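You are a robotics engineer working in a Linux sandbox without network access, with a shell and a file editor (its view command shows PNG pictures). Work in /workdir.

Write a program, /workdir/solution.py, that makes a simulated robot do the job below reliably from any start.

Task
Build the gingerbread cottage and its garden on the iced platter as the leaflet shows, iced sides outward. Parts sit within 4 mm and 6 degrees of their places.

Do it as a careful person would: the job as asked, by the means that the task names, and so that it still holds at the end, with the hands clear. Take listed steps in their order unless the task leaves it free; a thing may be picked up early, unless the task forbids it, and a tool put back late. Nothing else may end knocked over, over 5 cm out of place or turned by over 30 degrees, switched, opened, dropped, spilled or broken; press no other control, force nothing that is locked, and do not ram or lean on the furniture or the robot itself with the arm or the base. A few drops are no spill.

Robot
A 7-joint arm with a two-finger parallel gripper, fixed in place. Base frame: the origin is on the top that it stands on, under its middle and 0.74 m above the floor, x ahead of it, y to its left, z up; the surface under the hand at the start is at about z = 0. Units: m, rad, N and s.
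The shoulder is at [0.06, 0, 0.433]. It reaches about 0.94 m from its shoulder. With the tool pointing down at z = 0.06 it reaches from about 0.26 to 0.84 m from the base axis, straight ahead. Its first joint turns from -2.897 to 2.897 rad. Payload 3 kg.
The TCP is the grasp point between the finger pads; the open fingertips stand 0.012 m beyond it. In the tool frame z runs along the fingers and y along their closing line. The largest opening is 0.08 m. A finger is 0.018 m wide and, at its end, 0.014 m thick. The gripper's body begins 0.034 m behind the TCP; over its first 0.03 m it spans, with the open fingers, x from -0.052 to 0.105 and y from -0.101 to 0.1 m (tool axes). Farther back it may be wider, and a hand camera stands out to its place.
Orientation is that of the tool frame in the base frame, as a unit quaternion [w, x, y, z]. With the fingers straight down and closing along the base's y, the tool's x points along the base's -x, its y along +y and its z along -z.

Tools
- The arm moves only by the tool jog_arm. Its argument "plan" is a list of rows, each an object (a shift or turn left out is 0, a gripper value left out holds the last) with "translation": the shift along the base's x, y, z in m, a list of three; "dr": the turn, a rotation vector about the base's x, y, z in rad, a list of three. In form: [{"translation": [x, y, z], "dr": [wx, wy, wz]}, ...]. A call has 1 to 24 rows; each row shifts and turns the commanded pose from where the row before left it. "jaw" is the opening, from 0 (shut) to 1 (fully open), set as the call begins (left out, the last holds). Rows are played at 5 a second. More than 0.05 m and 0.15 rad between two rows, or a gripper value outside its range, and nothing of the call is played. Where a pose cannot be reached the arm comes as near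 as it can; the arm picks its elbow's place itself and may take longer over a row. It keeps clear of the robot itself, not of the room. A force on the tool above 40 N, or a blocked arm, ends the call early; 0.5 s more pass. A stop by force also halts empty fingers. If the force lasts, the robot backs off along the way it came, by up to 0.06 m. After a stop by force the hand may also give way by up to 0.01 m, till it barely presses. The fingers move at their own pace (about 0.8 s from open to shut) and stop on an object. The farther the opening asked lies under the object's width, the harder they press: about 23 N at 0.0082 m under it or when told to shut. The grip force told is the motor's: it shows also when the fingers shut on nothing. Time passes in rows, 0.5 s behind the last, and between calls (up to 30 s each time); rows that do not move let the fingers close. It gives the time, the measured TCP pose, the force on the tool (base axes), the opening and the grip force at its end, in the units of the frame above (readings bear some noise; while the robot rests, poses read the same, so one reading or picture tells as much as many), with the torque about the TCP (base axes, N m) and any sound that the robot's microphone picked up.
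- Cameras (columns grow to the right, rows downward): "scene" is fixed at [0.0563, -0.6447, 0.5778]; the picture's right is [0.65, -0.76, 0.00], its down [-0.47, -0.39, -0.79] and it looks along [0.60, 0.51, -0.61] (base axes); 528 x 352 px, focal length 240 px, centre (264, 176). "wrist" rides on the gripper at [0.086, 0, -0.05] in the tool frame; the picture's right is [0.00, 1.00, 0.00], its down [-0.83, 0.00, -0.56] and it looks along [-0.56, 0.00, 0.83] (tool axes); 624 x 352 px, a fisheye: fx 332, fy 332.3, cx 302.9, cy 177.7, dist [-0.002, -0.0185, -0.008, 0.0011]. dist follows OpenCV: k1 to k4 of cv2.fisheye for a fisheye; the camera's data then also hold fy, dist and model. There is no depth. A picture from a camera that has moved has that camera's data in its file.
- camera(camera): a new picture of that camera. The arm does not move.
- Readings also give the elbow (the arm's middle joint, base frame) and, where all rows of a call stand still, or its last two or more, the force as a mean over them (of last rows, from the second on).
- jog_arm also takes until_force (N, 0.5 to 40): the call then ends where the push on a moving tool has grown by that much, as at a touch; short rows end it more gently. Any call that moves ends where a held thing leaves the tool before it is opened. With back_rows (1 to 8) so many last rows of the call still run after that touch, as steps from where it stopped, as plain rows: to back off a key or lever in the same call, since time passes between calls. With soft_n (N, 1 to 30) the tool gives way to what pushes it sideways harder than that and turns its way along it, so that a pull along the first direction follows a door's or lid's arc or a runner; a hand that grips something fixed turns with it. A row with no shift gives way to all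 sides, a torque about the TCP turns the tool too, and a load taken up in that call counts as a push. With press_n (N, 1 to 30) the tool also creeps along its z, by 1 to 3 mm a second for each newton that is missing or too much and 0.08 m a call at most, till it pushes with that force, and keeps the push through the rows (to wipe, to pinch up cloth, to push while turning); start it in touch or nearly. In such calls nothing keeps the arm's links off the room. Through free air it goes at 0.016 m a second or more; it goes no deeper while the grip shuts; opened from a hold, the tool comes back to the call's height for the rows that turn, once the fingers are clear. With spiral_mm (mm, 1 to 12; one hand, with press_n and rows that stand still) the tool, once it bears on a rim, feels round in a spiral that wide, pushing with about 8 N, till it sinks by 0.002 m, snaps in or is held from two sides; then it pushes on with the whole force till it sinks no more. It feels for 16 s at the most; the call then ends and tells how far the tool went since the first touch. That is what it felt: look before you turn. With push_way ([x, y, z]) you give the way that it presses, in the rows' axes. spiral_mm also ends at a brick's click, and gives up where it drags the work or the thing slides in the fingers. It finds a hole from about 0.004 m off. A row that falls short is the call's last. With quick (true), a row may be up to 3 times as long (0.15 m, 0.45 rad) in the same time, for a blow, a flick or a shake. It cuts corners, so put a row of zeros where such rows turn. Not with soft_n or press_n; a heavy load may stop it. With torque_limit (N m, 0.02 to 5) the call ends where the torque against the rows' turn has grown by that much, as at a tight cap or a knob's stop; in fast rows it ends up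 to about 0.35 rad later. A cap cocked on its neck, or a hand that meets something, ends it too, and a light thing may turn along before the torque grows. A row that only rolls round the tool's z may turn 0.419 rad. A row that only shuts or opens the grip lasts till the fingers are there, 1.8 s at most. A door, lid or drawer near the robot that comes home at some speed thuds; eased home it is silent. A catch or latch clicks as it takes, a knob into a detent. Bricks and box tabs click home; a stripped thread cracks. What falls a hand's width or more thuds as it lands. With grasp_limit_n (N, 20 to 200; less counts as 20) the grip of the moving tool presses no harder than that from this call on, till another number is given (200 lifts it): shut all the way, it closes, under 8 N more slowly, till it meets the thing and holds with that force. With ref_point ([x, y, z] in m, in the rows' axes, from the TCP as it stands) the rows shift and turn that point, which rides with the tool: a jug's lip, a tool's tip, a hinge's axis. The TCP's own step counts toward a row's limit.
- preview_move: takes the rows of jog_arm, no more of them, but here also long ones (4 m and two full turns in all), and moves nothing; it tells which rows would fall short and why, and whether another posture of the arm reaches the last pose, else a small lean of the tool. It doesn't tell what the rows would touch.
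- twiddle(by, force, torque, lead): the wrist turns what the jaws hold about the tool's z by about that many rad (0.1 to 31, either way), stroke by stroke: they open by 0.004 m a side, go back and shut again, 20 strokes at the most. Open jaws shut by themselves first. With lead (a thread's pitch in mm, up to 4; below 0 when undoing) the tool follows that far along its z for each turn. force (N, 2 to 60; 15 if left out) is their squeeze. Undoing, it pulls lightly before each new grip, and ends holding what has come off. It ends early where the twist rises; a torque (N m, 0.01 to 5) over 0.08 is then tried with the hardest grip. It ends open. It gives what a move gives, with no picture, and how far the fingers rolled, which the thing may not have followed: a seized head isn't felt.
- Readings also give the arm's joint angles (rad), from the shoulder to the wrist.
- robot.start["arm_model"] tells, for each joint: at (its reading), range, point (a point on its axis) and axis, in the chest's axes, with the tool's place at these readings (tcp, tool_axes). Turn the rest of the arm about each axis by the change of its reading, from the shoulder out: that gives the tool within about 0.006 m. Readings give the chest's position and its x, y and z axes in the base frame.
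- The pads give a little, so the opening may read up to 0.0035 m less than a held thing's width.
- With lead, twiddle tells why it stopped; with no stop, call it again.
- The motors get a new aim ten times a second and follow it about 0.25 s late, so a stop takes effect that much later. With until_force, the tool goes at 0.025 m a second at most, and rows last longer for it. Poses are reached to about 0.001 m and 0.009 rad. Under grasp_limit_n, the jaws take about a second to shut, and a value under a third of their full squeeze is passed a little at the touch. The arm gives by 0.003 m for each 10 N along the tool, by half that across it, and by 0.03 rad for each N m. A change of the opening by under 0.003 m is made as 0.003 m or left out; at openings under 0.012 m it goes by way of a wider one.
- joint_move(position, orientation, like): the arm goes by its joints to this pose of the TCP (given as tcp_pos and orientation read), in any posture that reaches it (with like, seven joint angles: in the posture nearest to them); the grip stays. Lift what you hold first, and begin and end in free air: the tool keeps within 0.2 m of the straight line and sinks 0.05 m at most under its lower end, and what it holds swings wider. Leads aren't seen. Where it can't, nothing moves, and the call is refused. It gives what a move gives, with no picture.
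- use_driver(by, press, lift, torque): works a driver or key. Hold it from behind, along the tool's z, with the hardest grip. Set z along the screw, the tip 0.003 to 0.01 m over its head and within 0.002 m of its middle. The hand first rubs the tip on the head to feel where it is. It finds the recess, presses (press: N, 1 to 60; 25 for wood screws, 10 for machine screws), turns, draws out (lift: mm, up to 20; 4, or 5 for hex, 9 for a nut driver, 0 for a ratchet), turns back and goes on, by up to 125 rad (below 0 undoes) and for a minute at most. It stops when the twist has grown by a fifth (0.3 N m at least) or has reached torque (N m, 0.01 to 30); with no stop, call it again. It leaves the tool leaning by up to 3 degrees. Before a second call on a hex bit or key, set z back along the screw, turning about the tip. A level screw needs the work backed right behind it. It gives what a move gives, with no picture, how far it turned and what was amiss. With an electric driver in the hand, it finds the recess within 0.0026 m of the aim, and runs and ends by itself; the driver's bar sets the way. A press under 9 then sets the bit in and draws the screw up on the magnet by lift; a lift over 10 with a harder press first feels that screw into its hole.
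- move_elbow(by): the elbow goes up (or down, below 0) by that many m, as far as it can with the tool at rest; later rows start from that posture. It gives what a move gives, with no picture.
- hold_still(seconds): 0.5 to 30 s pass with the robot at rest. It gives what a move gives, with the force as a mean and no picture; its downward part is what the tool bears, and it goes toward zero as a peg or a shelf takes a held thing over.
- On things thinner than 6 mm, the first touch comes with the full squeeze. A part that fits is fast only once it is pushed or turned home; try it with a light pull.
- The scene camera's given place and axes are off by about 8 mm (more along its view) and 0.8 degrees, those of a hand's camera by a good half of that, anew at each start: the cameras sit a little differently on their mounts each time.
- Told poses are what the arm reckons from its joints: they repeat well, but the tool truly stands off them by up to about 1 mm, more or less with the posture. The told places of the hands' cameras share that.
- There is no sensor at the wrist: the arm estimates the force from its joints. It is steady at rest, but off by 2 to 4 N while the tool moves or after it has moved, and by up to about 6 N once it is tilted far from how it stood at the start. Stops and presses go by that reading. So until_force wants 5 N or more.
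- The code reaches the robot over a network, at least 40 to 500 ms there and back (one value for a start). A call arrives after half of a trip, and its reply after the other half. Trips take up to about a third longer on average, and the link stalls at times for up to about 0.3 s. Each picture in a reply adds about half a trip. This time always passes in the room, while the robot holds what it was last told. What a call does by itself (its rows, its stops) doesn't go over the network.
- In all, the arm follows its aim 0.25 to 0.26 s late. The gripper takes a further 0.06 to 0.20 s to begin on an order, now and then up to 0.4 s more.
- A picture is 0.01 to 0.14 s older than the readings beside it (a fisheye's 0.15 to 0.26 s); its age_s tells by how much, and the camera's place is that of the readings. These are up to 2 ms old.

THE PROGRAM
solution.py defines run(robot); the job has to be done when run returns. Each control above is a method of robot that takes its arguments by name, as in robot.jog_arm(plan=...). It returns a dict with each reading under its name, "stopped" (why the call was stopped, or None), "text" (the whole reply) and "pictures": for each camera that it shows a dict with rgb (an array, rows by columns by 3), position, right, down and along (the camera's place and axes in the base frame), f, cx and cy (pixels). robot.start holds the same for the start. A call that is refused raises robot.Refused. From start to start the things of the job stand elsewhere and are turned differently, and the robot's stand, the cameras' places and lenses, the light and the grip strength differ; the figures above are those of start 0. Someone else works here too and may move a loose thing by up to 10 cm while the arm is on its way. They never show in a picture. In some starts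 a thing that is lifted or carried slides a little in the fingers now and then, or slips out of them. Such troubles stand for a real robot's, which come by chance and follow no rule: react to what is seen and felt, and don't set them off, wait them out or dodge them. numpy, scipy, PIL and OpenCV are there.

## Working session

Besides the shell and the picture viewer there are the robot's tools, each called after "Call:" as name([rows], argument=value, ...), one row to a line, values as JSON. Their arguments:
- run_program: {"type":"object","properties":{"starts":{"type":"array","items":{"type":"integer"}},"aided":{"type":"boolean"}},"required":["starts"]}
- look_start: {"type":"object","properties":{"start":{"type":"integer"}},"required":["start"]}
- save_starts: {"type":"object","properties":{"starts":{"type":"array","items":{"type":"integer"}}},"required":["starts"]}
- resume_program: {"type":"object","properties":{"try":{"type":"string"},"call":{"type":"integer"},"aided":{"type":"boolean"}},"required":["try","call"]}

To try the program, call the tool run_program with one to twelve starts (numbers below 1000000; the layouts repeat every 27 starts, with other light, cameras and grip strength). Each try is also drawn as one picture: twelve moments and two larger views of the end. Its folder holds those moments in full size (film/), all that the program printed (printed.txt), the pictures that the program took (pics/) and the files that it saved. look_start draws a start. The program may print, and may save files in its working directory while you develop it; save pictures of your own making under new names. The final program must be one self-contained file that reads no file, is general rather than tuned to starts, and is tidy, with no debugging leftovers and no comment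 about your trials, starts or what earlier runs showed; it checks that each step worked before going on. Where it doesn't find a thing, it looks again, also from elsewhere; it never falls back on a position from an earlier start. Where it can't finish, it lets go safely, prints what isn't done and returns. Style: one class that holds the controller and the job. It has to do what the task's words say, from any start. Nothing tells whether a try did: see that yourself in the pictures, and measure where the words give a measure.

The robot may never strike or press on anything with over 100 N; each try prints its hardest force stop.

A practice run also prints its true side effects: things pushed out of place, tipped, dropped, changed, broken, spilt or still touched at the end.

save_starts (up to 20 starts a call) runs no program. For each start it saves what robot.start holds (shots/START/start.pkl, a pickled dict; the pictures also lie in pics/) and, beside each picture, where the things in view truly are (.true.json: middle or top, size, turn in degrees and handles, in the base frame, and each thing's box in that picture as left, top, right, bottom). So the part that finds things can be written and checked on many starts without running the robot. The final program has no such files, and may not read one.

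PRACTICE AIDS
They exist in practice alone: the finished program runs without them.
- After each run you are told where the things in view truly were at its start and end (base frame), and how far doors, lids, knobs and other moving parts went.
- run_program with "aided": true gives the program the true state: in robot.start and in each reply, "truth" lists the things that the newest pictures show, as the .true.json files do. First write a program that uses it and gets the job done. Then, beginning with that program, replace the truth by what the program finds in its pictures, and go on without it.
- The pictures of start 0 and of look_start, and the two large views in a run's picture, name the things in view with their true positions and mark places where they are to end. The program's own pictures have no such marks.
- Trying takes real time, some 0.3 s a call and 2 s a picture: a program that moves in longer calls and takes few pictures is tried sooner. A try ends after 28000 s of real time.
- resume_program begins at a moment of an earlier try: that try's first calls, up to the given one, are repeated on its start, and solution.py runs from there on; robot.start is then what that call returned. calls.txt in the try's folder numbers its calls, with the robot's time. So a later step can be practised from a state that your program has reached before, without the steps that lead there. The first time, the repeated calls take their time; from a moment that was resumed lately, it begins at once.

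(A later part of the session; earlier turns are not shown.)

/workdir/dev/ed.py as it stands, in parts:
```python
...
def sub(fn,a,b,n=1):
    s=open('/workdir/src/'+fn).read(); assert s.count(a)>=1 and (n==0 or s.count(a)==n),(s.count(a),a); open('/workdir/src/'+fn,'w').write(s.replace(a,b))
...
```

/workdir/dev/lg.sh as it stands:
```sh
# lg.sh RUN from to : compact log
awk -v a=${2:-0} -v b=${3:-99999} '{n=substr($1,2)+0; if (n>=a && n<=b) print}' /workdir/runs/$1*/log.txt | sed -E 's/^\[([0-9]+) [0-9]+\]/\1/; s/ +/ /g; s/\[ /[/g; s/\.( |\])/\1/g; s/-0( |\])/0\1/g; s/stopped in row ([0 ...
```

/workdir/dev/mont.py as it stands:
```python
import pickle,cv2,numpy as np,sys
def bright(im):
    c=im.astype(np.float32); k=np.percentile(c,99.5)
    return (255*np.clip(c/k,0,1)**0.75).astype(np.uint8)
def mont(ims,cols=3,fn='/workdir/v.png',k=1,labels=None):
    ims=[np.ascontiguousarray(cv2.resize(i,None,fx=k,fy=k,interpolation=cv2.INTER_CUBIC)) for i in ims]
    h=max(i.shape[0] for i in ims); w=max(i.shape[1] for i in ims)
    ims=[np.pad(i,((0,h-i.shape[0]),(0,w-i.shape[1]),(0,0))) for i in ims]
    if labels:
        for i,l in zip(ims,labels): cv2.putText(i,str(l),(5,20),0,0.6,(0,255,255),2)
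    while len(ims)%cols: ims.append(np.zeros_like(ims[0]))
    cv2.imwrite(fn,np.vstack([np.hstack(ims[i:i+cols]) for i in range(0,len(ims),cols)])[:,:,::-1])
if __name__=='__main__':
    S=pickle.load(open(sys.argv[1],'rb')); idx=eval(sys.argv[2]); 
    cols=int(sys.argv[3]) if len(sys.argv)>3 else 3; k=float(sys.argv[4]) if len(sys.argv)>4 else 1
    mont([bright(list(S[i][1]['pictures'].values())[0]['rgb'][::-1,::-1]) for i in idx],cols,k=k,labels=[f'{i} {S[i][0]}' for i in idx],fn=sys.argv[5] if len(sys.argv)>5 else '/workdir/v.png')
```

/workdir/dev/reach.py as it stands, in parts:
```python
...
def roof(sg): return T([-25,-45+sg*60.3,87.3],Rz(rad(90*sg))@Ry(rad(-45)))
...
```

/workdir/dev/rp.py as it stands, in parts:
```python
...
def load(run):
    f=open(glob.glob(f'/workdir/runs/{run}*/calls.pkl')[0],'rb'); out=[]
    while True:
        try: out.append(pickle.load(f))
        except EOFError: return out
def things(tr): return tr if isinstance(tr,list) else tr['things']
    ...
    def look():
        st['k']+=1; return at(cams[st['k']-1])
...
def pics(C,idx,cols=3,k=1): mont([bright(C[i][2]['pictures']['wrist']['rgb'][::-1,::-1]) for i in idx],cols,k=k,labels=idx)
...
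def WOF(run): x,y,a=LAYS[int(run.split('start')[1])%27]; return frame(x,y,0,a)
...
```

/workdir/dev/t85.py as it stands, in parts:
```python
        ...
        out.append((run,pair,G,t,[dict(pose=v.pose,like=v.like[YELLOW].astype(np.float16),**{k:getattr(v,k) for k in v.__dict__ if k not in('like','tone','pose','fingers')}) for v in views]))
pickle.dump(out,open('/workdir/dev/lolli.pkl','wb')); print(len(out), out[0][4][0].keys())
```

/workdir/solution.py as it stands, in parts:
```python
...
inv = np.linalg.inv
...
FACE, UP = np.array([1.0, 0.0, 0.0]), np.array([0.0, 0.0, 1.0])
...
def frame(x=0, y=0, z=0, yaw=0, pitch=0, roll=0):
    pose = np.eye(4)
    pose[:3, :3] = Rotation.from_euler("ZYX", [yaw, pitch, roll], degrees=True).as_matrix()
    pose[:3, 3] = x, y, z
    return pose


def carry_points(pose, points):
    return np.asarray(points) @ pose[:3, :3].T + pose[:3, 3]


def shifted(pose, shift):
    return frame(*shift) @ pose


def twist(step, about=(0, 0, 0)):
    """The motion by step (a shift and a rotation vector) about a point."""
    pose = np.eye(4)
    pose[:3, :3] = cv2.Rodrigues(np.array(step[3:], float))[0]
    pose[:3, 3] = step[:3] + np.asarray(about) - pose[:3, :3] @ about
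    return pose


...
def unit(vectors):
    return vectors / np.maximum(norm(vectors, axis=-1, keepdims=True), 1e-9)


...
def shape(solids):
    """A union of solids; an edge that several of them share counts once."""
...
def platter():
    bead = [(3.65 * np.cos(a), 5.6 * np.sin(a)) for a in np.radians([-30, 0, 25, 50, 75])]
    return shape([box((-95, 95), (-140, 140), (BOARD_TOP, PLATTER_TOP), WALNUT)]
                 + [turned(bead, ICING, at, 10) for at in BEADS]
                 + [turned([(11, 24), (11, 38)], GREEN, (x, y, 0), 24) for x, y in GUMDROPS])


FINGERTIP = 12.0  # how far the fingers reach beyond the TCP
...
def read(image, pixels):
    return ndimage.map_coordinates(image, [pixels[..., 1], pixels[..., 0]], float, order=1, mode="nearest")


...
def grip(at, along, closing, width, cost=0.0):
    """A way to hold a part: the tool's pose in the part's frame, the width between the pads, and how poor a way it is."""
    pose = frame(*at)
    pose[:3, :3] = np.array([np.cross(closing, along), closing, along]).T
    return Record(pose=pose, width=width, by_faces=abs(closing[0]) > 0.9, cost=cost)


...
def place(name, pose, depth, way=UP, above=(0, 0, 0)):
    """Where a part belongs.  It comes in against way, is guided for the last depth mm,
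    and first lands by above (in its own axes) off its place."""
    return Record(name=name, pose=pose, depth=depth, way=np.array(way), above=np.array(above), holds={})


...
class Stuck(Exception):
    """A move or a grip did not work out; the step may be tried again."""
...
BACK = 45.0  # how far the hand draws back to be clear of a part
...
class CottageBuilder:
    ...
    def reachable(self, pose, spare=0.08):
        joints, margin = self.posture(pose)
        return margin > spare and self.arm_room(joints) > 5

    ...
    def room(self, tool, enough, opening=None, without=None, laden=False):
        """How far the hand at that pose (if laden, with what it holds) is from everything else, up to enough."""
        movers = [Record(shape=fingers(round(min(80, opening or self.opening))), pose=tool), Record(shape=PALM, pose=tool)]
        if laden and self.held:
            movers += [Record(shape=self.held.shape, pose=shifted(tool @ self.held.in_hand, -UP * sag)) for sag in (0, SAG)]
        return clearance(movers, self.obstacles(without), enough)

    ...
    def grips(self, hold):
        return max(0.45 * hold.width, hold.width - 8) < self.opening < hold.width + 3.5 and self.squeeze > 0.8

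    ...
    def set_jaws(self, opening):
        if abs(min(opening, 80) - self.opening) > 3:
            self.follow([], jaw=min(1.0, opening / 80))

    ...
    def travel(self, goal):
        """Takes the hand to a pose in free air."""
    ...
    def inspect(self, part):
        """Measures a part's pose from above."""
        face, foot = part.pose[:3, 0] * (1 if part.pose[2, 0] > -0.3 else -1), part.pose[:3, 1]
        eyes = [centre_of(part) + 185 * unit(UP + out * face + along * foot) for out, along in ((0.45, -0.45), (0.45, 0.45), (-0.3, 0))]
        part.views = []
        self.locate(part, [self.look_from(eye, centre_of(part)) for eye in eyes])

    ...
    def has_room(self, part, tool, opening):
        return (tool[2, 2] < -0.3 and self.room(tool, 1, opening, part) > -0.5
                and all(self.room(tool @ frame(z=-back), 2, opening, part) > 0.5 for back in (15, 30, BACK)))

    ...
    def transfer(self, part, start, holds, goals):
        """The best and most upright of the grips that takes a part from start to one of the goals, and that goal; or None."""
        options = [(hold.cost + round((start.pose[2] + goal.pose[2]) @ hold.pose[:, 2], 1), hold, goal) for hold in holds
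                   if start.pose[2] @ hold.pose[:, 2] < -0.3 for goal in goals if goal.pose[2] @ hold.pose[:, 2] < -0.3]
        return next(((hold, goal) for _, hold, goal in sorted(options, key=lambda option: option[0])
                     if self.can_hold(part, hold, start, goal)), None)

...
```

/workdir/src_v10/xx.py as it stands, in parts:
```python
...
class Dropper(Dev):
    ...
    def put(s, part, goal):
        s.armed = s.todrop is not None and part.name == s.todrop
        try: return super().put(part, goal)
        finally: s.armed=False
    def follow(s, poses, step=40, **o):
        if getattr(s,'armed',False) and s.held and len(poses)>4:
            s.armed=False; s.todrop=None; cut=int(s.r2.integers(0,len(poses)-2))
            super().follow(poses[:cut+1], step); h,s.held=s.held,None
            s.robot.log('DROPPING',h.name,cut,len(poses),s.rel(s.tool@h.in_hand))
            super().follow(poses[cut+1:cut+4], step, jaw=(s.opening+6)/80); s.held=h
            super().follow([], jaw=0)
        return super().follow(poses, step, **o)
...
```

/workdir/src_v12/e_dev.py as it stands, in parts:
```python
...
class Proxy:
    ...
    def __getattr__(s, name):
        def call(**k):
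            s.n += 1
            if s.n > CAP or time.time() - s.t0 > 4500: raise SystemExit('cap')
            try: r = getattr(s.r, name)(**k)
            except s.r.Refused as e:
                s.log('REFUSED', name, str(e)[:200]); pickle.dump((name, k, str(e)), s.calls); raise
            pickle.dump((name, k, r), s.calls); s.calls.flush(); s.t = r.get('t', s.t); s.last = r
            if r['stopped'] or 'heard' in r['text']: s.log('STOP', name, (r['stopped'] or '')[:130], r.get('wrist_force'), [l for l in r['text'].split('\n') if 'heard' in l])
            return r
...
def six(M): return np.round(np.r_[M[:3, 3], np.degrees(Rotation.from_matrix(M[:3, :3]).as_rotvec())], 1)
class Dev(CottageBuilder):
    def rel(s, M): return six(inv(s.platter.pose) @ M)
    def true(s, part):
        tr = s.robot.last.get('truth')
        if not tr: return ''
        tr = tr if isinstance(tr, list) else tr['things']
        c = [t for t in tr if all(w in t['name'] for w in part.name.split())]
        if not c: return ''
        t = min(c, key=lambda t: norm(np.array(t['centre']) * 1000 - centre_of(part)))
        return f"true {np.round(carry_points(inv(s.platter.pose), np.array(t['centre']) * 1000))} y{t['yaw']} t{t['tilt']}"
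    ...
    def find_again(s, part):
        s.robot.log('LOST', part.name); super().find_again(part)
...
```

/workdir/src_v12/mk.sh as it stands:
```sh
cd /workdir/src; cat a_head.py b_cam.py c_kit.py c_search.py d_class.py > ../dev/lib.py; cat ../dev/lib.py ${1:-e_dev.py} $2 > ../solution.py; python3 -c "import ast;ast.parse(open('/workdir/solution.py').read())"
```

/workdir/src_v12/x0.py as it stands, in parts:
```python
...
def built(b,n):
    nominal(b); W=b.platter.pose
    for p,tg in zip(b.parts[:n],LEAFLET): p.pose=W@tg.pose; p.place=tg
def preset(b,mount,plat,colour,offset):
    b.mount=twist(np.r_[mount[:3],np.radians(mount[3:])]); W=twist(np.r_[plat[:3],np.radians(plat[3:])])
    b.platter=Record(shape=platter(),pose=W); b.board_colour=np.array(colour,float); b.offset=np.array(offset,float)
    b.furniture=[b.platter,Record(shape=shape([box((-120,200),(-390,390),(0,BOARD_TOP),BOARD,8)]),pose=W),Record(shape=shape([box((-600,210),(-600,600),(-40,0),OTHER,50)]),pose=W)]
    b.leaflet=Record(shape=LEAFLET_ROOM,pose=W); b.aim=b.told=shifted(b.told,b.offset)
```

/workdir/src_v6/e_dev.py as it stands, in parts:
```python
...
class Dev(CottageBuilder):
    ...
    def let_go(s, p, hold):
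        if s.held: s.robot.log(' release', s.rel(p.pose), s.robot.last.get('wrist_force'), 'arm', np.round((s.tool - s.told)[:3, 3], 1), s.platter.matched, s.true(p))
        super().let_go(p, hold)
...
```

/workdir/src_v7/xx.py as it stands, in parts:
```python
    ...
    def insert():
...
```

```bash
cd /workdir; sed -n 18,60p src/x12.py; for f in runs/03[6-9]*/log.txt runs/04[0-1]*/log.txt; do if grep -q " op " $f; then echo $f; grep " op " $f | sed -E 's/ +/ /g' | cut -c1-150 | head -24; fi; done
```

```text
        return max(opts,key=lambda T:b.posture(T)[1])
    hold,_=b.plan(roof,b.goals(roof,LEAFLET[4])); b.measure(roof,hold); b.pick(roof,hold)
    pose=W@frame(105,-135,12+4)@frame(pitch=25)
    b.travel(shifted(pose,25*UP)@inv(roof.in_hand)); b.follow([pose@inv(roof.in_hand)],3); b.held=None; b.follow([],jaw=.4); b.follow([b.tool@frame(z=-60)],8)
    roof.pose=W@frame(112,-135,16,pitch=90); b.look(); refind(); say('found')
    def axes():
        return centre_of(roof), roof.pose[:3,1]*np.sign(roof.pose[:3,1]@Y), roof.pose[:3,2]*np.sign(roof.pose[:3,2]@X)
    for force,off,lean in ():
        c,y,z=axes(); at=c+off*z-y*(28 if not lean else 45); at[2]=W[2,3]+12+(13 if not lean else 16)
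        T=hand(at,z,y*lean); b.follow([],jaw=1); b.travel(shifted(T,30*UP)); b.follow([shifted(T,10*UP)],4,until_force=10); b.follow([T],1,until_force=force); say(f'wedge {force} {off} {lean}')
        if gap(b.tool,T)[0]<4:
            b.follow([],jaw=0,grasp_limit_n=20); say('closed'); b.follow([shifted(T,25*UP)],3); say('lifted'); b.follow([shifted(T,1*UP)],3,until_force=10); b.follow([],jaw=1)
    for press,mv in ((1.0,-12*Y),(2.5,12*Y)):
        c,y,z=axes(); T=hand(c+UP*(3.7+12),z,opening=20); b.set_jaws(20); b.travel(shifted(T,20*UP)); b.follow([shifted(T,-press*UP)],2,until_force=15); say('pressing')
        b.follow([shifted(T,mv-press*UP)],2,until_force=15); say(f'dragged {(inv(W)[:3,:3]@mv).round(1)}'); b.follow([shifted(b.tool,30*UP)],5)
    refind()
    c,y,z=axes(); edge=carry_points(inv(W),c)[0]+40.5
    T0=hand(b.on_platter(edge+20,-108,12+12+2.3),Y,-X*0.14,25); side=np.sign(T0[:3,0]@-X); tip=frame(9*side,0,12)
    def tool_at(x,zz,lean=1.0):
        R=twist(np.r_[0,0,0,(1-lean)*np.cross(T0[:3,2],-UP)])@T0; R[:3,3]=0
        return shifted(R,b.on_platter(x,-108,zz)-carry_points(R,tip[:3,3]))
    b.set_jaws(25); b.travel(tool_at(edge+8,45)); b.follow([tool_at(edge+8,15.6)],3,until_force=10); say('beside')
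    b.follow([tool_at(95+81-1.5,15.6)],2,until_force=12); say('braced')
    path=[]
    for psi in np.radians(np.arange(5,91,5)):
        L=81-1.5-SPIRAL*min(1,np.degrees(psi)/30)*(1-ramp(np.degrees(psi),40,80))+0.7*ramp(np.degrees(psi),40,80)
        path.append(tool_at(95+7.5*np.sin(psi)+L*np.cos(psi)-3.6*np.sin(psi),12+L*np.sin(psi)+3.6*np.cos(psi),1-ramp(np.degrees(psi),60,90)))
    for k in range(0,18,3):
        ok=b.follow(path[k:k+3],3.6,until_force=18); say(f'psi {5*k+15}')
        if not ok: break
    b.follow([shifted(b.tool,6*UP)],1); b.follow([shifted(b.tool,30*UP)],5); b.follow([]); say('stands?')
    P.log([ (t['name'],t['centre'],t['yaw']) for t in P.last['truth'] if 'platter' in t['name']], six(W))
SPIRAL=2.0
runs/038_start0/log.txt
[37 76] laid tool [ 134.8 -164.2 118.7] op 32.6 sq 0.0 F [0.0, -1.7, -0.3] true [ 80. -285. 53.] y90.0 t0
[80 164] found tool [ 136.8 -211.6 120.9] op 24.5 sq 0.1 F None true [ 136. -175. 22.] y-179.0 t81
[85 176] at corner tool [ 177.5 -153. 25.1] op 79.6 sq 0.3 F [1.3, -0.9, 2.1] true [ 136. -175. 22.] y-179.0 t81
[86 180] closed tool [ 177.3 -149. 25.5] op 0.0 sq 5.5 F [2.4, 5.0, 0.9] true [ 109. -192. 16.] y-180.0 t90
[88 185] left tool [ 176.9 -155.9 64. ] op 79.6 sq 0.1 F [-0.2, -1.5, -0.7] true [ 107. -190. 16.] y180.0 t90
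[100 211] at corner tool [ 185.2 -165.4 24.6] op 79.9 sq 0.1 F [1.2, -1.8, 0.5] true [ 107. -190. 16.] y180.0 t90
[101 214] closed tool [ 185.7 -162. 25.8] op 0.0 sq 18.3 F [1.2, 5.5, 0.6] true [ 109. -192. 16.] y171.0 t90
[103 219] left tool [ 184.9 -167.9 64.5] op 79.6 sq 0.1 F [1.1, -1.4, -1.0] true [ 108. -192. 16.] y172.0 t90
[119 250] at corner tool [ 181.1 -169.8 24.8] op 79.9 sq 0.0 F [0.7, -2.0, 1.3] true [ 108. -192. 16.] y172.0 t90
[120 254] closed tool [ 182.3 -165.5 25.2] op 0.0 sq 8.6 F [1.3, 7.7, 0.3] true [ 108. -193. 16.] y168.0 t90
[122 260] left tool [ 180.1 -174.6 64.7] op 79.7 sq 0.1 F [0.9, -2.4, -0.4] true [ 104. -193. 16.] y170.0 t90
runs/038_start22/log.txt
[37 79] laid tool [ 136.4 -163.5 118.4] op 31.4 sq 0.0 F [-0.1, 0.3, 0.4] true [ 80. -283. 53.] y90.0 t0
[80 168] found tool [ 135.6 -212.6 120.2] op 24.4 sq 0.0 F None true [ 135. -173. 22.] y180.0 t81
[85 180] at corner tool [ 177.1 -153.5 25.6] op 79.9 sq 0.1 F [1.2, 0.2, 1.5] true [ 135. -173. 22.] y180.0 t81
[86 184] closed tool [ 177.4 -149.8 26. ] op 0.0 sq 16.0 F [0.3, 2.6, -0.6] true [ 108. -190. 16.] y-180.0 t90
[88 188] left tool [ 177. -154.4 64.7] op 79.5 sq 0.1 F [0.3, 0.3, 0.4] true [ 103. -188. 16.] y-179.0 t90
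[104 220] at corner tool [ 182.9 -162.8 24.8] op 79.5 sq 0.1 F [0.6, 0.5, 0.5] true [ 103. -188. 16.] y-179.0 t90
[105 224] closed tool [ 183.6 -158.3 25.6] op 0.0 sq 14.6 F [0.8, 7.9, 0.9] true [ 107. -187. 16.] y171.0 t90
[107 229] left tool [ 181.4 -168.7 64.1] op 79.9 sq 0.0 F [0.7, 0.3, -1.1] true [ 105. -187. 16.] y172.0 t90
[123 261] at corner tool [ 178. -170.7 25. ] op 79.9 sq 0.1 F [0.5, -0.3, -0.4] true [ 105. -187. 16.] y172.0 t90
[124 265] closed tool [ 179.9 -164.5 25.7] op 0.0 sq 15.1 F [1.1, 4.0, -0.7] true [ 105. -190. 16.] y169.0 t90
[126 270] left tool [ 178. -171.4 64.8] op 79.9 sq 0.0 F [0.3, 0.7, 0.3] true [ 102. -190. 16.] y170.0 t90
runs/038_start9/log.txt
[37 69] laid tool [ 136.3 -163. 118.2] op 31.9 sq 0.1 F [0.4, -0.6, -3.3] true [ 79. -287. 53.] y90.0 t0
[83 149] found tool [ 178.9 -170.1 116.4] op 24.8 sq 0.0 F None true [ 136. -178. 22.] y179.0 t81
[88 160] at corner tool [ 178.1 -155.1 24.9] op 79.9 sq 0.1 F [1.4, 1.3, 0.5] true [ 136. -178. 22.] y179.0 t81
[89 161] closed tool [ 178.8 -150.2 26.1] op 0.0 sq 15.9 F [1.0, 3.7, -0.5] true [ 109. -194. 16.] y-180.0 t90
[91 165] left tool [ 177.3 -155.3 65. ] op 79.9 sq 0.0 F [0.1, 0.5, -1.7] true [ 105. -193. 16.] y-179.0 t90
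[147 266] at corner tool [ 144.8 -164.6 31.6] op 79.9 sq 0.1 F [0.1, 0.2, 0.3] true [ 105. -193. 16.] y-179.0 t90
[148 267] closed tool [ 145.3 -164.2 31.6] op 0.0 sq 15.9 F [2.4, 2.8, 0.2] true [ 105. -193. 16.] y180.0 t90
[150 271] left tool [ 145. -164.3 65.2] op 79.9 sq 0.1 F [-0.3, -0.2, -0.6] true [ 99. -183. 16.] y-178.0 t90
[164 293] at corner tool [ 147.6 -149.1 25.7] op 79.9 sq 0.1 F [1.2, -0.1, -0.6] true [ 99. -183. 16.] y-178.0 t90
[165 295] closed tool [ 147.6 -148.8 25.5] op 0.0 sq 16.3 F [2.0, 1.6, -1.0] true [ 75. -193. 16.] y177.0 t90
[167 298] left tool [ 147.7 -148.9 64.7] op 79.9 sq 0.1 F [-0.1, 1.4, -2.1] true [ 75. -193. 16.] y177.0 t90
[181 324] pressing tool [ 81.4 -185.1 51.8] op 20.0 sq 0.0 F [0.1, 2.2, 13.4] true [ 75. -193. 16.] y177.0 t90
[182 329] dragged [42.9 1.1 -0. ] tool [ 121.8 -184.3 47.6] op 20.0 sq 0.0 F [-0.7, -2.2, 17.5] true [ 75. -193. 16.] y177.0 t90
[239 442] pressing tool [ 77.3 -189.1 31.4] op 20.0 sq 0.1 F [0.0, 0.0, 5.7] true [ 75. -193. 15.] y177.0 t90
[240 445] dragged [56.8 5.8 -0. ] tool [ 96.6 -188. 31.9] op 20.0 sq 0.1 F [1.0, 0.0, -0.6] true [ 77. -193. 16.] y177.0 t90
[300 558] wedge 12 0 tool [ 82.3 -188.7 45.7] op 79.9 sq 0.0 F [-0.7, 0.1, 6.1] true [ 77. -193. 16.] y177.0 t90
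[301 559] left tool [ 78.1 -190.2 52.3] op 79.9 sq 0.1 F [0.4, 0.5, -1.2] true [ 77. -193. 16.] y177.0 t90
[305 566] wedge 25 0 tool [ 78.3 -189.7 41.5] op 79.9 sq 0.0 F [-2.7, -0.3, 3.4] true [ 77. -193. 16.] y177.0 t90
[306 567] left tool [ 79. -189.6 54.3] op 79.9 sq 0.1 F [1.3, 0.4, -0.9] true [ 77. -193. 16.] y177.0 t90
[310 575] wedge 25 0.5 tool [ 79.8 -189.7 44.3] op 79.9 sq 0.1 F [-0.4, 0.9, 3.4] true [ 77. -193. 16.] y177.0 t90
[311 576] left tool [ 79.3 -188.6 53.9] op 79.9 sq 0.1 F [0.4, 1.1, -1.6] true [ 77. -193. 16.] y177.0 t90
[315 583] wedge 25 -0.5 tool [ 79.2 -189.5 42.4] op 79.9 sq 0.1 F [0.8, 0.2, 0.0] true [ 77. -193. 16.] y177.0 t90
[316 584] left tool [ 79.4 -190.4 53.8] op 79.9 sq 0.1 F [0.0, 0.6, -1.0] true [ 77. -193. 16.] y177.0 t90
runs/039_start22/log.txt
[46 90] found tool [ 197.6 -131.8 111.6] op 24.4 F None true [ 154. -132. 16.] y89.0 t90
[52 105] wedge 12 0 0 tool [ 154.2 -162.8 33.4] op 79.9 F [-2.1, -0.1, 1.7] true [ 154. -132. 16.] y89.0 t90
[53 107] left tool [ 154.3 -163. 62.6] op 79.9 F [-0.1, 0.3, 0.4] true [ 154. -132. 16.] y89.0 t90
[57 115] wedge 22 0 0 tool [ 155.2 -162.6 32. ] op 79.9 F [-3.4, 0.6, 17.0] true [ 155. -132. 16.] y89.0 t90
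[58 117] left tool [ 153.4 -162.5 54.9] op 79.9 F [-0.8, -0.9, 0.1] true [ 153. -132. 16.] y89.0 t90
runs/039_start9/log.txt
[46 78] found tool [ 195.7 -135.8 110.6] op 24.8 F None true [ 153. -136. 16.] y91.0 t90
[52 90] wedge 12 0 0 tool [ 154.4 -162.1 31.5] op 79.9 F [2.1, 0.2, 3.3] true [ 153. -136. 16.] y91.0 t90
[53 92] left tool [ 153.6 -162. 60.3] op 79.9 F [1.1, 0.7, -2.3] true [ 152. -136. 16.] y91.0 t90
[57 99] wedge 22 0 0 tool [ 153.8 -162.4 30.6] op 79.9 F [-3.0, 0.6, 11.2] true [ 152. -136. 16.] y91.0 t90
[58 101] left tool [ 153. -162.3 55. ] op 79.9 F [0.3, -0.4, -2.4] true [ 152. -136. 16.] y91.0 t90
runs/040_start22/log.txt
[46 90] found tool [ 198.8 -133.6 110.6] op 24.4 F None true [ 155. -133. 16.] y89.0 t90
[51 103] pressing tool [ 155.2 -134.7 33. ] op 19.2 F [-3.6, -1.2, 4.7] true [ 155. -133. 16.] y89.0 t90
[52 105] dragged [ 0. -12. 0.] tool [ 156.2 -143.9 32.5] op 19.2 F [-0.4, 5.9, 7.7] true [ 156. -141. 16.] y90.0 t90
[55 112] pressing tool [ 156.1 -135.3 32.8] op 18.9 F [-1.3, -2.1, 9.6] true [ 155. -144. 16.] y89.0 t90
[56 115] dragged [-0. 12. -0.] tool [ 157. -128. 32.5] op 19.2 F [0.5, -10.2, 14.7] true [ 155. -137. 16.] y90.0 t90
[70 143] beside tool [ 212.8 -108.1 26.6] op 24.4 F [0.0, 0.7, 0.0] true [ 153. -133. 16.] y90.0 t90
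[71 147] braced tool [ 185.6 -108.1 27.2] op 24.4 F [1.5, -0.7, 0.0] true [ 135. -133. 16.] y90.0 t90
[72 149] psi 15 tool [ 182.1 -108.2 46.7] op 24.4 F [0.1, -0.2, -0.6] true [ 135. -133. 16.] y90.0 t90
[73 151] psi 30 tool [ 174.4 -108. 64.7] op 24.4 F [-0.6, -0.2, 0.4] true [ 135. -133. 16.] y90.0 t90
[74 153] psi 45 tool [ 163.4 -108.3 80.5] op 24.4 F [-0.4, -0.1, -0.6] true [ 135. -133. 16.] y90.0 t90
[75 156] psi 60 tool [ 148.3 -107.6 93.1] op 24.4 F [0.1, 0.0, 0.1] true [ 135. -133. 16.] y90.0 t90
[76 158] psi 75 tool [ 129.9 -108.8 101.6] op 24.4 F [0.8, 0.3, -1.1] true [ 135. -133. 16.] y90.0 t90
[77 161] psi 90 tool [ 107.7 -108.1 104.2] op 24.4 F [0.4, -0.2, -0.1] true [ 135. -133. 16.] y90.0 t90
[80 167] stands? tool [ 107.8 -107.9 140.7] op 24.4 F [0.0, -0.3, 0.1] true [ 135. -133. 16.] y90.0 t90
runs/040_start9/log.txt
[46 77] found tool [ 197.8 -136.7 111.2] op 24.8 F None true [ 154. -137. 16.] y91.0 t90
[51 88] pressing tool [ 155.1 -135. 31.4] op 19.7 F [0.5, 0.5, 3.7] true [ 154. -137. 16.] y91.0 t90
[52 90] dragged [ 0. -12. -0.] tool [ 154.1 -145.9 31.4] op 20.0 F [1.5, 3.5, 7.0] true [ 154. -140. 16.] y91.0 t90
[55 97] pressing tool [ 155.7 -134.6 31.3] op 19.4 F [-1.2, 1.2, 5.9] true [ 154. -141. 16.] y91.0 t90
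[56 99] dragged [-0. 12. 0.] tool [ 154.9 -128.5 31.4] op 20.0 F [0.5, 0.8, -0.8] true [ 154. -140. 16.] y91.0 t90
[70 122] beside tool [ 212.9 -109. 26.4] op 24.8 F [0.3, 0.6, -1.0] true [ 154. -140. 16.] y91.0 t90
[71 126] braced tool [ 185.2 -108.4 26.9] op 24.8 F [2.7, 0.6, -2.2] true [ 134. -141. 16.] y90.0 t90
[72 128] psi 15 tool [ 182.4 -108.2 46. ] op 24.8 F [1.9, -0.2, -1.6] true [ 134. -141. 16.] y90.0 t90
[73 130] psi 30 tool [ 174.9 -108.5 65.2] op 24.8 F [1.5, 1.7, -1.4] true [ 134. -141. 16.] y90.0 t90
[74 131] psi 45 tool [ 163.3 -108.7 80. ] op 24.8 F [1.8, 1.1, -1.1] true [ 134. -141. 16.] y90.0 t90
[75 133] psi 60 tool [ 148.5 -107.7 93.3] op 24.8 F [1.0, -0.7, -1.5] true [ 134. -141. 16.] y90.0 t90
[76 135] psi 75 tool [ 129.5 -108.5 101.6] op 24.8 F [1.6, 1.3, -1.7] true [ 134. -141. 16.] y90.0 t90
[77 138] psi 90 tool [ 108.5 -108.3 104.5] op 24.8 F [1.3, 1.4, -0.8] true [ 134. -141. 16.] y90.0 t90
[80 144] stands? tool [ 108.2 -108.2 141.1] op 24.8 F [0.9, -0.3, -0.6] true [ 134. -141. 16.] y90.0 t90
```

```bash
cd /workdir; grep -h " cal " runs/057_start407/log.txt runs/042_start304/log.txt runs/042_start312/log.txt runs/057_start400/log.txt; sh dev/lg.sh 042_start304 290 380 | tail -14;  sh dev/lg.sh 042_start312 190 260 | tail -14; cat dev/ed.py; cd dev; OMP_NUM_THREADS=1 python3 - <<'E'
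from rp import *
C=load('057_start400')
for i in (400,460,740,821):
    r=C[i][2]
    print(i,[(t['name'][-6:],t['size'],t['centre']) for t in things(r['truth']) if 'fence' in t['name']])
C=load('057_start407')
cams=[i for i,c in enumerate(C) if c[0]=='camera']
ims=[C[i][2]['pictures']['wrist']['rgb'] for i in cams[-4:]]
pics(C,cams[-4:],cols=2)
E
```

```text
[21 38] cal 5 [-0.3 -1.5  8.8  0.2  0.2  0.1] [520.5 185.1   0.1  -0.   -0.   -0.1] [67. 73. 60.] [ 0.3 -0.4 -0.1]
[22 45] cal 5 [ 0.7 -6.1 -0.1  0.1  0.3  0.2] [420.5 334.1  -0.   -0.   -0.    0.1] [77. 81. 60.] [ 0.6 -0.8 -0.6]
[21 36] cal 5 [ -0.2  -4.9 -10.2   0.5  -0.1   0.1] [520.3 186.6  -0.2   0.   -0.    0.2] [ 97. 105.  87.] [ 0.3  1.  -0.3]
[21 44] cal 5 [-1.1 -1.   6.5 -0.5  0.   0.1] [469.1 234.4   0.   -0.   -0.   -0. ] [84. 88. 71.] [-0.7 -0.6 -0.4]
298 release [-24.7 -44.4 144.9 0 0.3 89.8] arm [0 -0.1 0.5] 187 0.79 true [-26 -43 150] y97.0 t90
309 meas candy stick [-25.1 -45.2 143 0 0.2 90.1] d [-0.8 0.4 -1.9 -0.1 0 0.3] 229 0.89 arm [-0.4 0.2 0.1] true [-26 -44 149] y90.0 t90
309 plan forked tree grip [0 -16 64] [0 0 -1] [1 0 0] goal [-40 100 24 0 0 0] 0.4
315 meas forked tree [-84.5 208.9 11.3 -0.4 -0.4 0.1] d [0.7 -1.3 -0.7 -0.4 -0.4 0.2] 142 0.74 arm [-0.2 -0.4 -0.1] true [-85 211 56] y90.0 t0
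324 STOP jog_arm stopped in row 4: the held thing left the tool; the commanded pose is now the measured one [2.2, 0.6, 2.3] []
324 TROUBLE Dropped('it slipped from the fingers')
324 LOST forked tree
341 REVIEW
342 found forked tree [-63.6 91.7 41.1 4.6 98.6 -5.6] 702 0.83 true [-21 88 35] y84.0 t99
357 found forked tree [-63.6 91.7 41.2 132.7 -5.7 113.9] 1389 0.82 true [-21 88 35] y84.0 t99
357 plan forked tree grip [11 2 58] [-0.94 0.24 -0.24] [0 0.70710678 0.70710678] goal [-75.5 159.5 28 -110.4 -29.6 -110.4] 3.6
362 meas forked tree [-63.6 91.6 40.9 132.6 -6.2 114.4] d [-0.2 0.1 0 0 0.2 0.5] 259 0.88 arm [-0.4 0.1 0.1] true [-21 88 35] y84.0 t99
367 GRIPF 15.4 51.6 true [-22 86 40] y89.0 t99
372 release [-75.2 159.2 28.2 -110.3 -30 -110.6] arm [-0.6 -0.1 -0.2] 49 0.27 true [-38 180 28] y125.0 t90
218 TROUBLE Dropped('it slipped from the fingers')
218 LOST roof
233 REVIEW
234 found roof [107.2 -172.2 32.7 28.8 -88.1 22.4] 720 0.86 true [72 -196 32] y123.0 t92
247 found roof [39.1 -215.9 30 -106.6 -27.5 -107.9] 1439 0.86 true [72 -196 32] y123.0 t92
247 NOPLAN roof 0.0
247 TROUBLE Stuck('no grip takes the roof to its place')
247 NOPLAN roof 0.0
247 TROUBLE Stuck('no grip takes the roof to its place')
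247 NOPLAN roof 0.0
247 TROUBLE Stuck('no grip takes the roof to its place')
247 NOPLAN roof 0.0
247 TROUBLE Stuck('no grip takes the roof to its place')
248 end 712
import re
def sub(fn,a,b,n=1):
    s=open('/workdir/src/'+fn).read(); assert s.count(a)>=1 and (n==0 or s.count(a)==n),(s.count(a),a); open('/workdir/src/'+fn,'w').write(s.replace(a,b))
def method(name,text,fn='d_class.py',ind='    '):
    s=open('/workdir/src/'+fn).read()
    m=re.search(r'^(%s@[^\n]*\n)?%sdef %s\(.*?(?=\n\n+%s(def |# |@)|\n\n+[A-Za-z#@]|\n*\Z)'%(ind,ind,name,ind),s,re.S|re.M); assert m,name
    open('/workdir/src/'+fn,'w').write(s[:m.start()]+text.strip('\n')+s[m.end():] if text.strip() else s[:m.start()].rstrip('\n')+s[m.end():])
def func(name,text,fn): method(name,text,fn,'')
400 [(' fence', [0.06, 0.008, 0.038], [0.543, 0.24, 0.043]), (' fence', [0.06, 0.008, 0.038], [0.63, 0.55, 0.031])]
460 [(' fence', [0.06, 0.008, 0.038], [0.543, 0.24, 0.043]), (' fence', [0.06, 0.008, 0.038], [0.589, 0.476, 0.054])]
740 [(' fence', [0.06, 0.008, 0.038], [0.543, 0.24, 0.043]), (' fence', [0.06, 0.008, 0.038], [0.543, 0.142, 0.042])]
821 [(' fence', [0.06, 0.008, 0.038], [0.547, 0.24, 0.043]), (' fence', [0.06, 0.008, 0.038], [0.54, 0.141, 0.039])]
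```

View /workdir/v.png

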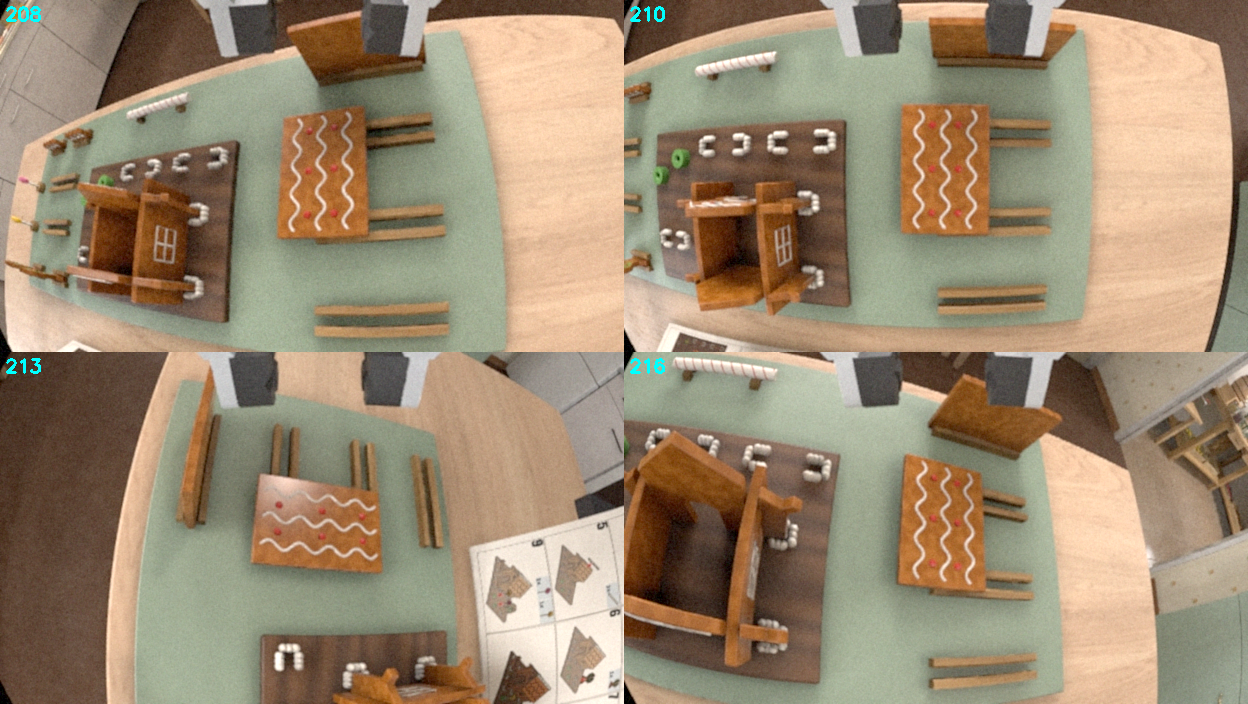

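```bash
cd /workdir; cat > src/x21.py <<'E'

class Pry(Dev):
    def hooks(self, part):
        top, rests = np.sign(part.pose[2, 0]) * FACE, list(self.rests(part))
        for bite, lean, toward, offset, side in product(range(12, 1, -1), np.radians(LEANS), map(in_plane, range(0, 360, 90)), (0, 12, -12, 24, -24), (1, -1)):
            length = np.ptp(part.shape.corners @ toward)
            edge = part.shape.centre - toward * length / 2 + offset * np.cross(FACE, toward)
            hold = grip(edge + (3 - FINGERTIP) * toward, toward, side * top, 8)
            axis = part.pose[:3, :3] @ np.cross(top, toward)
            ahead = unit(np.cross(axis, UP))
            slope = -np.arcsin(part.pose[2, :3] @ toward)
            raised = twist(np.r_[0, 0, 0, axis * (np.pi / 2 - lean - slope)], carry_points(part.pose, edge - 4 * top)) @ part.pose
            tool = raised @ hold.pose @ frame(y=36 * side, z=bite - 3)
            if not self.has_room(part, tool, 80):
                continue
            angles = np.linspace(slope, np.pi / 2 - lean - np.arctan2(36, length), 7)
            path = [shifted(tool, length * (np.sin(a) - np.sin(slope)) * UP + (length * (np.cos(slope) - np.cos(a)) + EXTRA * (k / 6) ** 0.5 + 2) * ahead) for k, a in enumerate(angles)]
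            if all(self.room(pose, 1, 80, part) > -1 for pose in path[1:]) and self.reachable(tool):
                if found := self.transfer(part, place(part.name, path[-1] @ inv(hold.pose), 0), [hold], rests):
                    self.robot.log('HOOK bite', bite, 'lean', round(np.degrees(lean)), 'L', length, 'off', offset, 'ahead', ahead.round(2), 'slope', round(np.degrees(slope)))
                    return [shifted(tool, -4 * ahead - 1.5 * UP)] + path, *found
        raise Stuck('no hook')
    def pry(self, part):
        def say(m): self.robot.log(m, 'tool', self.rel(self.tool)[:3], 'op', round(self.opening, 1), 'F', self.robot.last.get('wrist_force'), self.true(part))
        path, hold, goal = self.hooks(part)
        self.set_jaws(80)
        self.travel(path[0] @ frame(z=-BACK))
        self.look()
        self.follow([path[0] @ frame(z=-8)], 5, until_force=10)
        self.follow([path[0]], 1, until_force=6); say(f'down {(self.tool-path[0])[2,3]:.1f}')
        dz = np.clip((self.tool - path[1])[2, 3], -1.5, 1)
        self.follow([shifted(path[1], dz * UP)], 1.5, until_force=15); say('in')
        self.follow(path[2:4], 2, until_force=15); say('up1')
        self.follow(path[4:], 3, until_force=15); say('up2'); self.look()
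        self.follow([], jaw=0, grasp_limit_n=20); say('closed'); self.look()
        part.views = []
        if not self.grips(hold):
            self.let_go(part, hold); part.found = False
            raise Stuck('pry missed')
        part.in_hand = inv(hold.pose); part.pose = self.tool @ part.in_hand
        part.grip, part.place, part.taken_from, part.slid, part.gripped, self.held = hold, None, part.pose, False, True, part
        self.follow([shifted(self.tool, UP * 25)], 5); say('lifted')
        self.put(part, goal); say('racked')
LEANS=(35,30); EXTRA=8
SETUPS={520:([-0.3,-1.5,8.8,0.2,0.2,0.1],[520.5,185.1,0.1,0,0,-0.1],[67,73,60],[0.3,-0.4,-0.1],[45.1,-278.5,25.5,-69.5,-68.9,-69.6])}
def run(robot):
    np.set_printoptions(suppress=True, linewidth=200); P = Proxy(robot); b = Pry(P)
    try: trial(P,b)
    except BaseException: P.log(traceback.format_exc())
    P.log('end')
def trial(P,b):
    *cal,r=SETUPS[520]; preset(b,*cal); built(b,4); W=b.platter.pose; roof=b.parts[4]
    roof.pose=W@twist(np.r_[r[:3],np.radians(r[3:])]); roof.gripped=True
    for n in range(3):
        try:
            if not roof.found: b.find_again(roof)
            b.inspect(roof); b.pry(roof); b.inspect(roof); break
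        except (Stuck,Dropped) as e: P.log('TROUBLE',repr(e))
E
cat src/x0.py src/x21.py > src/xx.py; sh src/mk.sh e_dev.py xx.py; cd dev; cat > t101.py <<'E'
from rp import *
src=open('/workdir/solution.py').read(); G={}; exec(src,G)
class R:
    Refused=Exception
    def log(*a): print(*a[1:])
for run,r,n in (('057_start407',[45.1,-278.5,25.5,-69.5,-68.9,-69.6],4),('042_start312',[39.1,-215.9,30,-106.6,-27.5,-107.9],5),('042_start304',[62.4,-226.5,26.4,-36.5,-83.4,-37.4],5),('057_start407',[5.7,-107.3,37,72.6,80.3,-52.4],4)):
    C=load(run); R.start=C[0][2]; b=G['Pry'](R()); W=WOF(run)
    G['preset'](b,[0]*6,list(six(W)),[1,1,1],[0,0,0]); G['built'](b,n); roof=b.parts[n]; roof.pose=W@twist(np.r_[r[:3],np.radians(r[3:])])
    t=time.time()
    try:
        path,hold,goal=b.hooks(roof); print([b.rel(p)[:3] for p in (path[0],path[1],path[-1])], b.rel(goal.pose))
    except Exception as e: print(repr(e))
    print(run,round(time.time()-t,1))
E
OMP_NUM_THREADS=1 python3 t101.py
```

```text
HOOK bite 3 lean 30 L 81.00000000000003 off 0 ahead [ 0.01  1.   -0.  ] slope 0
[array([  45.3, -252.3,   47.8]), array([  45.4, -246.3,   49.3]), array([  45.5, -222.8,   97.2])] [  80. -285.   93.  180.    0.    0.]
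057_start407 1.2
HOOK bite 12 lean 35 L 81.0 off -24 ahead [-0.84 -0.54  0.  ] slope 2
[array([  70.9, -168.6,   51.5]), array([  65.9, -171.9,   53. ]), array([  49.4, -182.4,   92.2])] [  80. -285.   12.    0.    0.    0.]
042_start312 0.1
HOOK bite 5 lean 30 L 120.0 off 24 ahead [ 0.74  0.68 -0.  ] slope 0
[array([  -5.1, -201.6,   48.1]), array([  -0.7, -197.5,   49.6]), array([  29.2, -170. ,  132.1])] [  80.  -325.5   72.   -90.     0.     0. ]
042_start304 1.2
HOOK bite 4 lean 30 L 120.00000000000001 off -24 ahead [-0.98 -0.19  0.  ] slope 5
[array([  51.4, -169. ,   48.8]), array([  45.5, -170.1,   50.3]), array([   5.9, -177.5,  122.5])] [  -5.  -244.5   72.    90.     0.     0. ]
057_start407 1.4
```

```bash
cd /workdir; python3 - <<'E'
import sys; sys.path.insert(0,'/workdir/dev')
from ed import *
sub('x21.py',"SETUPS={520:([-0.3,-1.5,8.8,0.2,0.2,0.1],[520.5,185.1,0.1,0,0,-0.1],[67,73,60],[0.3,-0.4,-0.1],[45.1,-278.5,25.5,-69.5,-68.9,-69.6])}",
"SETUPS={476:([-0.3,-1.5,8.8,0.2,0.2,0.1],[520.5,185.1,0.1,0,0,-0.1],[67,73,60],[0.3,-0.4,-0.1],[45.1,-278.5,25.5,-69.5,-68.9,-69.6],4),\n503:([-0.2,-4.9,-10.2,0.5,-0.1,0.1],[520.3,186.6,-0.2,0,0,0.2],[97,105,87],[0.3,1,-0.3],[39.1,-215.9,30,-106.6,-27.5,-107.9],5)}")
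sub('x21.py',"*cal,r=SETUPS[520]; preset(b,*cal); built(b,4); W=b.platter.pose; roof=b.parts[4]","*cal,r,n=SETUPS[min(SETUPS,key=lambda t:abs(t-P.start['t']))]; P.log(P.start['t']); preset(b,*cal); built(b,n); W=b.platter.pose; roof=b.parts[n]")
E
grep -c "plan roof" runs/042_start312/log.txt; grep "plan roof" runs/042_start312/log.txt | cut -c1-120; sed -n '215,218p' runs/057_start407/calls.txt | cut -c1-100; sed -n '245,249p' runs/042_start312/calls.txt | cut -c1-100
cat src/x0.py src/x21.py > src/xx.py; sh src/mk.sh e_dev.py xx.py
```

```text
2
[177 377] plan roof grip [ 0.  0. 58.] [ 0.  0. -1.] [1. 0. 0.] goal [ -25.  -105.8   86.8  -35.2  -35.2  -84.9] 0.3
[207 432] plan roof grip [  0. -59.  55.] [ 0.    0.67 -0.74] [1. 0. 0.] goal [-25.   15.8  86.8  35.2 -35.2  84.9] 0.1
215 475.5 s jog_arm
216 475.7 s camera
217 488.8 s jog_arm
245 502.4 s joint_move
246 503.4 s jog_arm
247 503.5 s camera
248 514.7 s jog_arm
```

Call:
resume_program(try="runs/057_start407", call=216, aided=true)

```text
start 407: the program ran to its end; ended at 659 s after 97 calls; force stops 0; side effects: none; picture: runs/058_start407/film.png
truly, at the start (base frame, m): gingerbread door gable middle [0.515, -0.1, 0.071], turned 90.0 degrees; gingerbread heart gable middle [0.435, -0.1, 0.071], turned 90.0 degrees; gingerbread wall middle [0.52, 0.435, 0.045], turned 90.0 degrees; gingerbread wall middle [0.6, 0.435, 0.045], turned 90.0 degrees; gingerbread roof middle [0.6, -0.1, 0.053], turned 90.0 degrees; gingerbread roof middle [0.68, -0.1, 0.053], turned 90.0 degrees; striped candy stick middle [0.685, 0.185, 0.027], turned 179.0 degrees; forked gingerbread tree middle [0.435, 0.395, 0.056], turned 90.0 degrees; arched gingerbread tree middle [0.435, 0.5, 0.056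], turned 90.0 degrees; gingerbread fence middle [0.68, 0.395, 0.031], turned 90.0 degrees; gingerbread fence middle [0.68, 0.5, 0.031], turned 90.0 degrees; yellow flower lollipop middle [0.52, 0.545, 0.046], turned 90.0 degrees; pink flower lollipop middle [0.6, 0.545, 0.046], turned 90.0 degrees; iced platter middle [0.52, 0.185, 0.025], turned 90.0 degrees; green pastry board middle [0.56, 0.185, 0.014], turned 90.0 degrees; gingerbread cottage leaflet middle [0.252, 0.15, 0.133], turned 93.0 degrees
truly, at the end (base frame, m): gingerbread heart gable middle [0.458, 0.14, 0.083], turned -90.0 degrees; gingerbread wall middle [0.496, 0.18, 0.057], turned -180.0 degrees; gingerbread wall middle [0.496, 0.1, 0.057], turned 0.0 degrees; gingerbread roof middle [0.6, -0.101, 0.053], turned 90.0 degrees; gingerbread roof middle [0.68, -0.1, 0.053], turned 90.0 degrees; forked gingerbread tree middle [0.435, 0.395, 0.056], turned 90.0 degrees; arched gingerbread tree middle [0.435, 0.5, 0.056], turned 90.0 degrees; iced platter middle [0.52, 0.185, 0.025], turned 90.0 degrees; green pastry board middle [0.56, 0.185, 0.014], turned 90.0 degrees; gingerbread cottage leaflet middle [0.252, 0.15, 0.133], turned 93.0 degrees
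```

```bash
cd /workdir; ls runs | tail -2; sh dev/lg.sh $(ls runs | tail -1) 0 999 200
```

```text
057_start416
058_start407
0 475.7
8 meas roof [45.8 -277.9 25.3 -69.7 -68.8 -69.4] d [-0.2 0.7 0.6 0 -0.1 0.2] 447 0.92 arm [-0.3 -0.3 -0.3] true [46 -237 26] y180.0 t90
8 HOOK bite 3 lean 30 L 81.00000000000003 off 0 ahead [0.01 1 0 ] slope 0
15 STOP jog_arm touch r10 [-2.3, -1.6, 1.0] []
15 down 1.7 tool [47 -253.1 49.2] op 79.9 F [-2.3, -1.6, 1.0] true [46 -237 26] y180.0 t90
16 in tool [46.3 -245.8 49.3] op 79.9 F [-0.9, -2.7, 0.0] true [46 -236 26] y179.0 t90
17 up1 tool [46.2 -240.1 66.4] op 79.9 F [-0.7, -0.6, -0.2] true [46 -228 26] y179.0 t75
18 up2 tool [45.8 -221.9 96.6] op 79.9 F [-0.4, -1.5, -1.3] true [47 -228 26] y180.0 t75
20 closed tool [45.9 -222.1 96.4] op 0.0 F [-0.4, -1.6, -1.2] true [47 -228 26] y180.0 t75
23 TROUBLE Stuck('pry missed')
23 LOST roof
39 REVIEW
40 found roof [46.2 -189.2 14.2 57.3 -57.6 75.8] 699 0.89 true [47 -228 26] y180.0 t75
55 found roof [46.2 -189.2 14.3 57.3 -57.5 75.7] 1426 0.91 true [47 -228 26] y180.0 t75
64 meas roof [46.9 -188.9 14.2 57.7 -58 75.6] d [0 -0.6 -0.2 0 -0.6 0.1] 452 0.92 arm [-0.3 -0.6 0.1] true [47 -228 26] y180.0 t75
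64 HOOK bite 12 lean 35 L 81.0 off 0 ahead [0.01 1 0 ] slope 15
71 down 0.1 tool [45.8 -239.2 53.3] op 79.9 F [-2.0, -2.3, 1.5] true [47 -228 26] y180.0 t75
72 in tool [46.3 -233.3 53.4] op 79.9 F [-2.1, -2.1, 0.0] true [47 -228 26] y180.0 t75
73 up1 tool [46.6 -226 61.2] op 79.9 F [-0.9, -1.4, 0.9] true [47 -219 29] y180.0 t71
74 up2 tool [46.2 -216.5 74.6] op 79.9 F [-0.8, -2.7, -1.9] true [46 -209 33] y179.0 t63
76 closed tool [46.4 -216.2 75.9] op 5.5 F [-0.8, -0.7, 1.6] true [47 -191 45] y179.0 t39
78 lifted tool [45.8 -216.6 100.4] op 5.3 F [-0.8, -2.5, 0.0] true [46 -193 68] y179.0 t36
83 release [79.8 -286.2 12.2 -0.1 0.2 -0.1] arm [0 0 0] 0 0.0 true [80 -286 63] y90.0 t0
85 racked tool [80.2 -285.4 146.8] op 16.3 F [1.4, 0.3, -0.7] true [80 -286 53] y90.0 t0
97 meas roof [79.2 -285.9 8.6 0.3 -0.7 -0.3] d [-0.6 0.3 -3.6 0.4 -1 -0.2] 310 0.92 arm [-2.2 -0.9 0.7] true [80 -286 53] y90.0 t0
97 end
```

```bash
cd /workdir; cd dev; OMP_NUM_THREADS=1 python3 - <<'E'
from rp import *
C=load('058_start407')
cams=[i for i,c in enumerate(C) if c[0]=='camera']; print(cams)
pics(C,[13,19,21,69,75,77],cols=3)
E
```

```text
[2, 6, 8, 13, 19, 21, 27, 30, 33, 35, 39, 44, 47, 49, 52, 55, 58, 62, 64, 69, 75, 77, 80, 89, 93, 97]
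```

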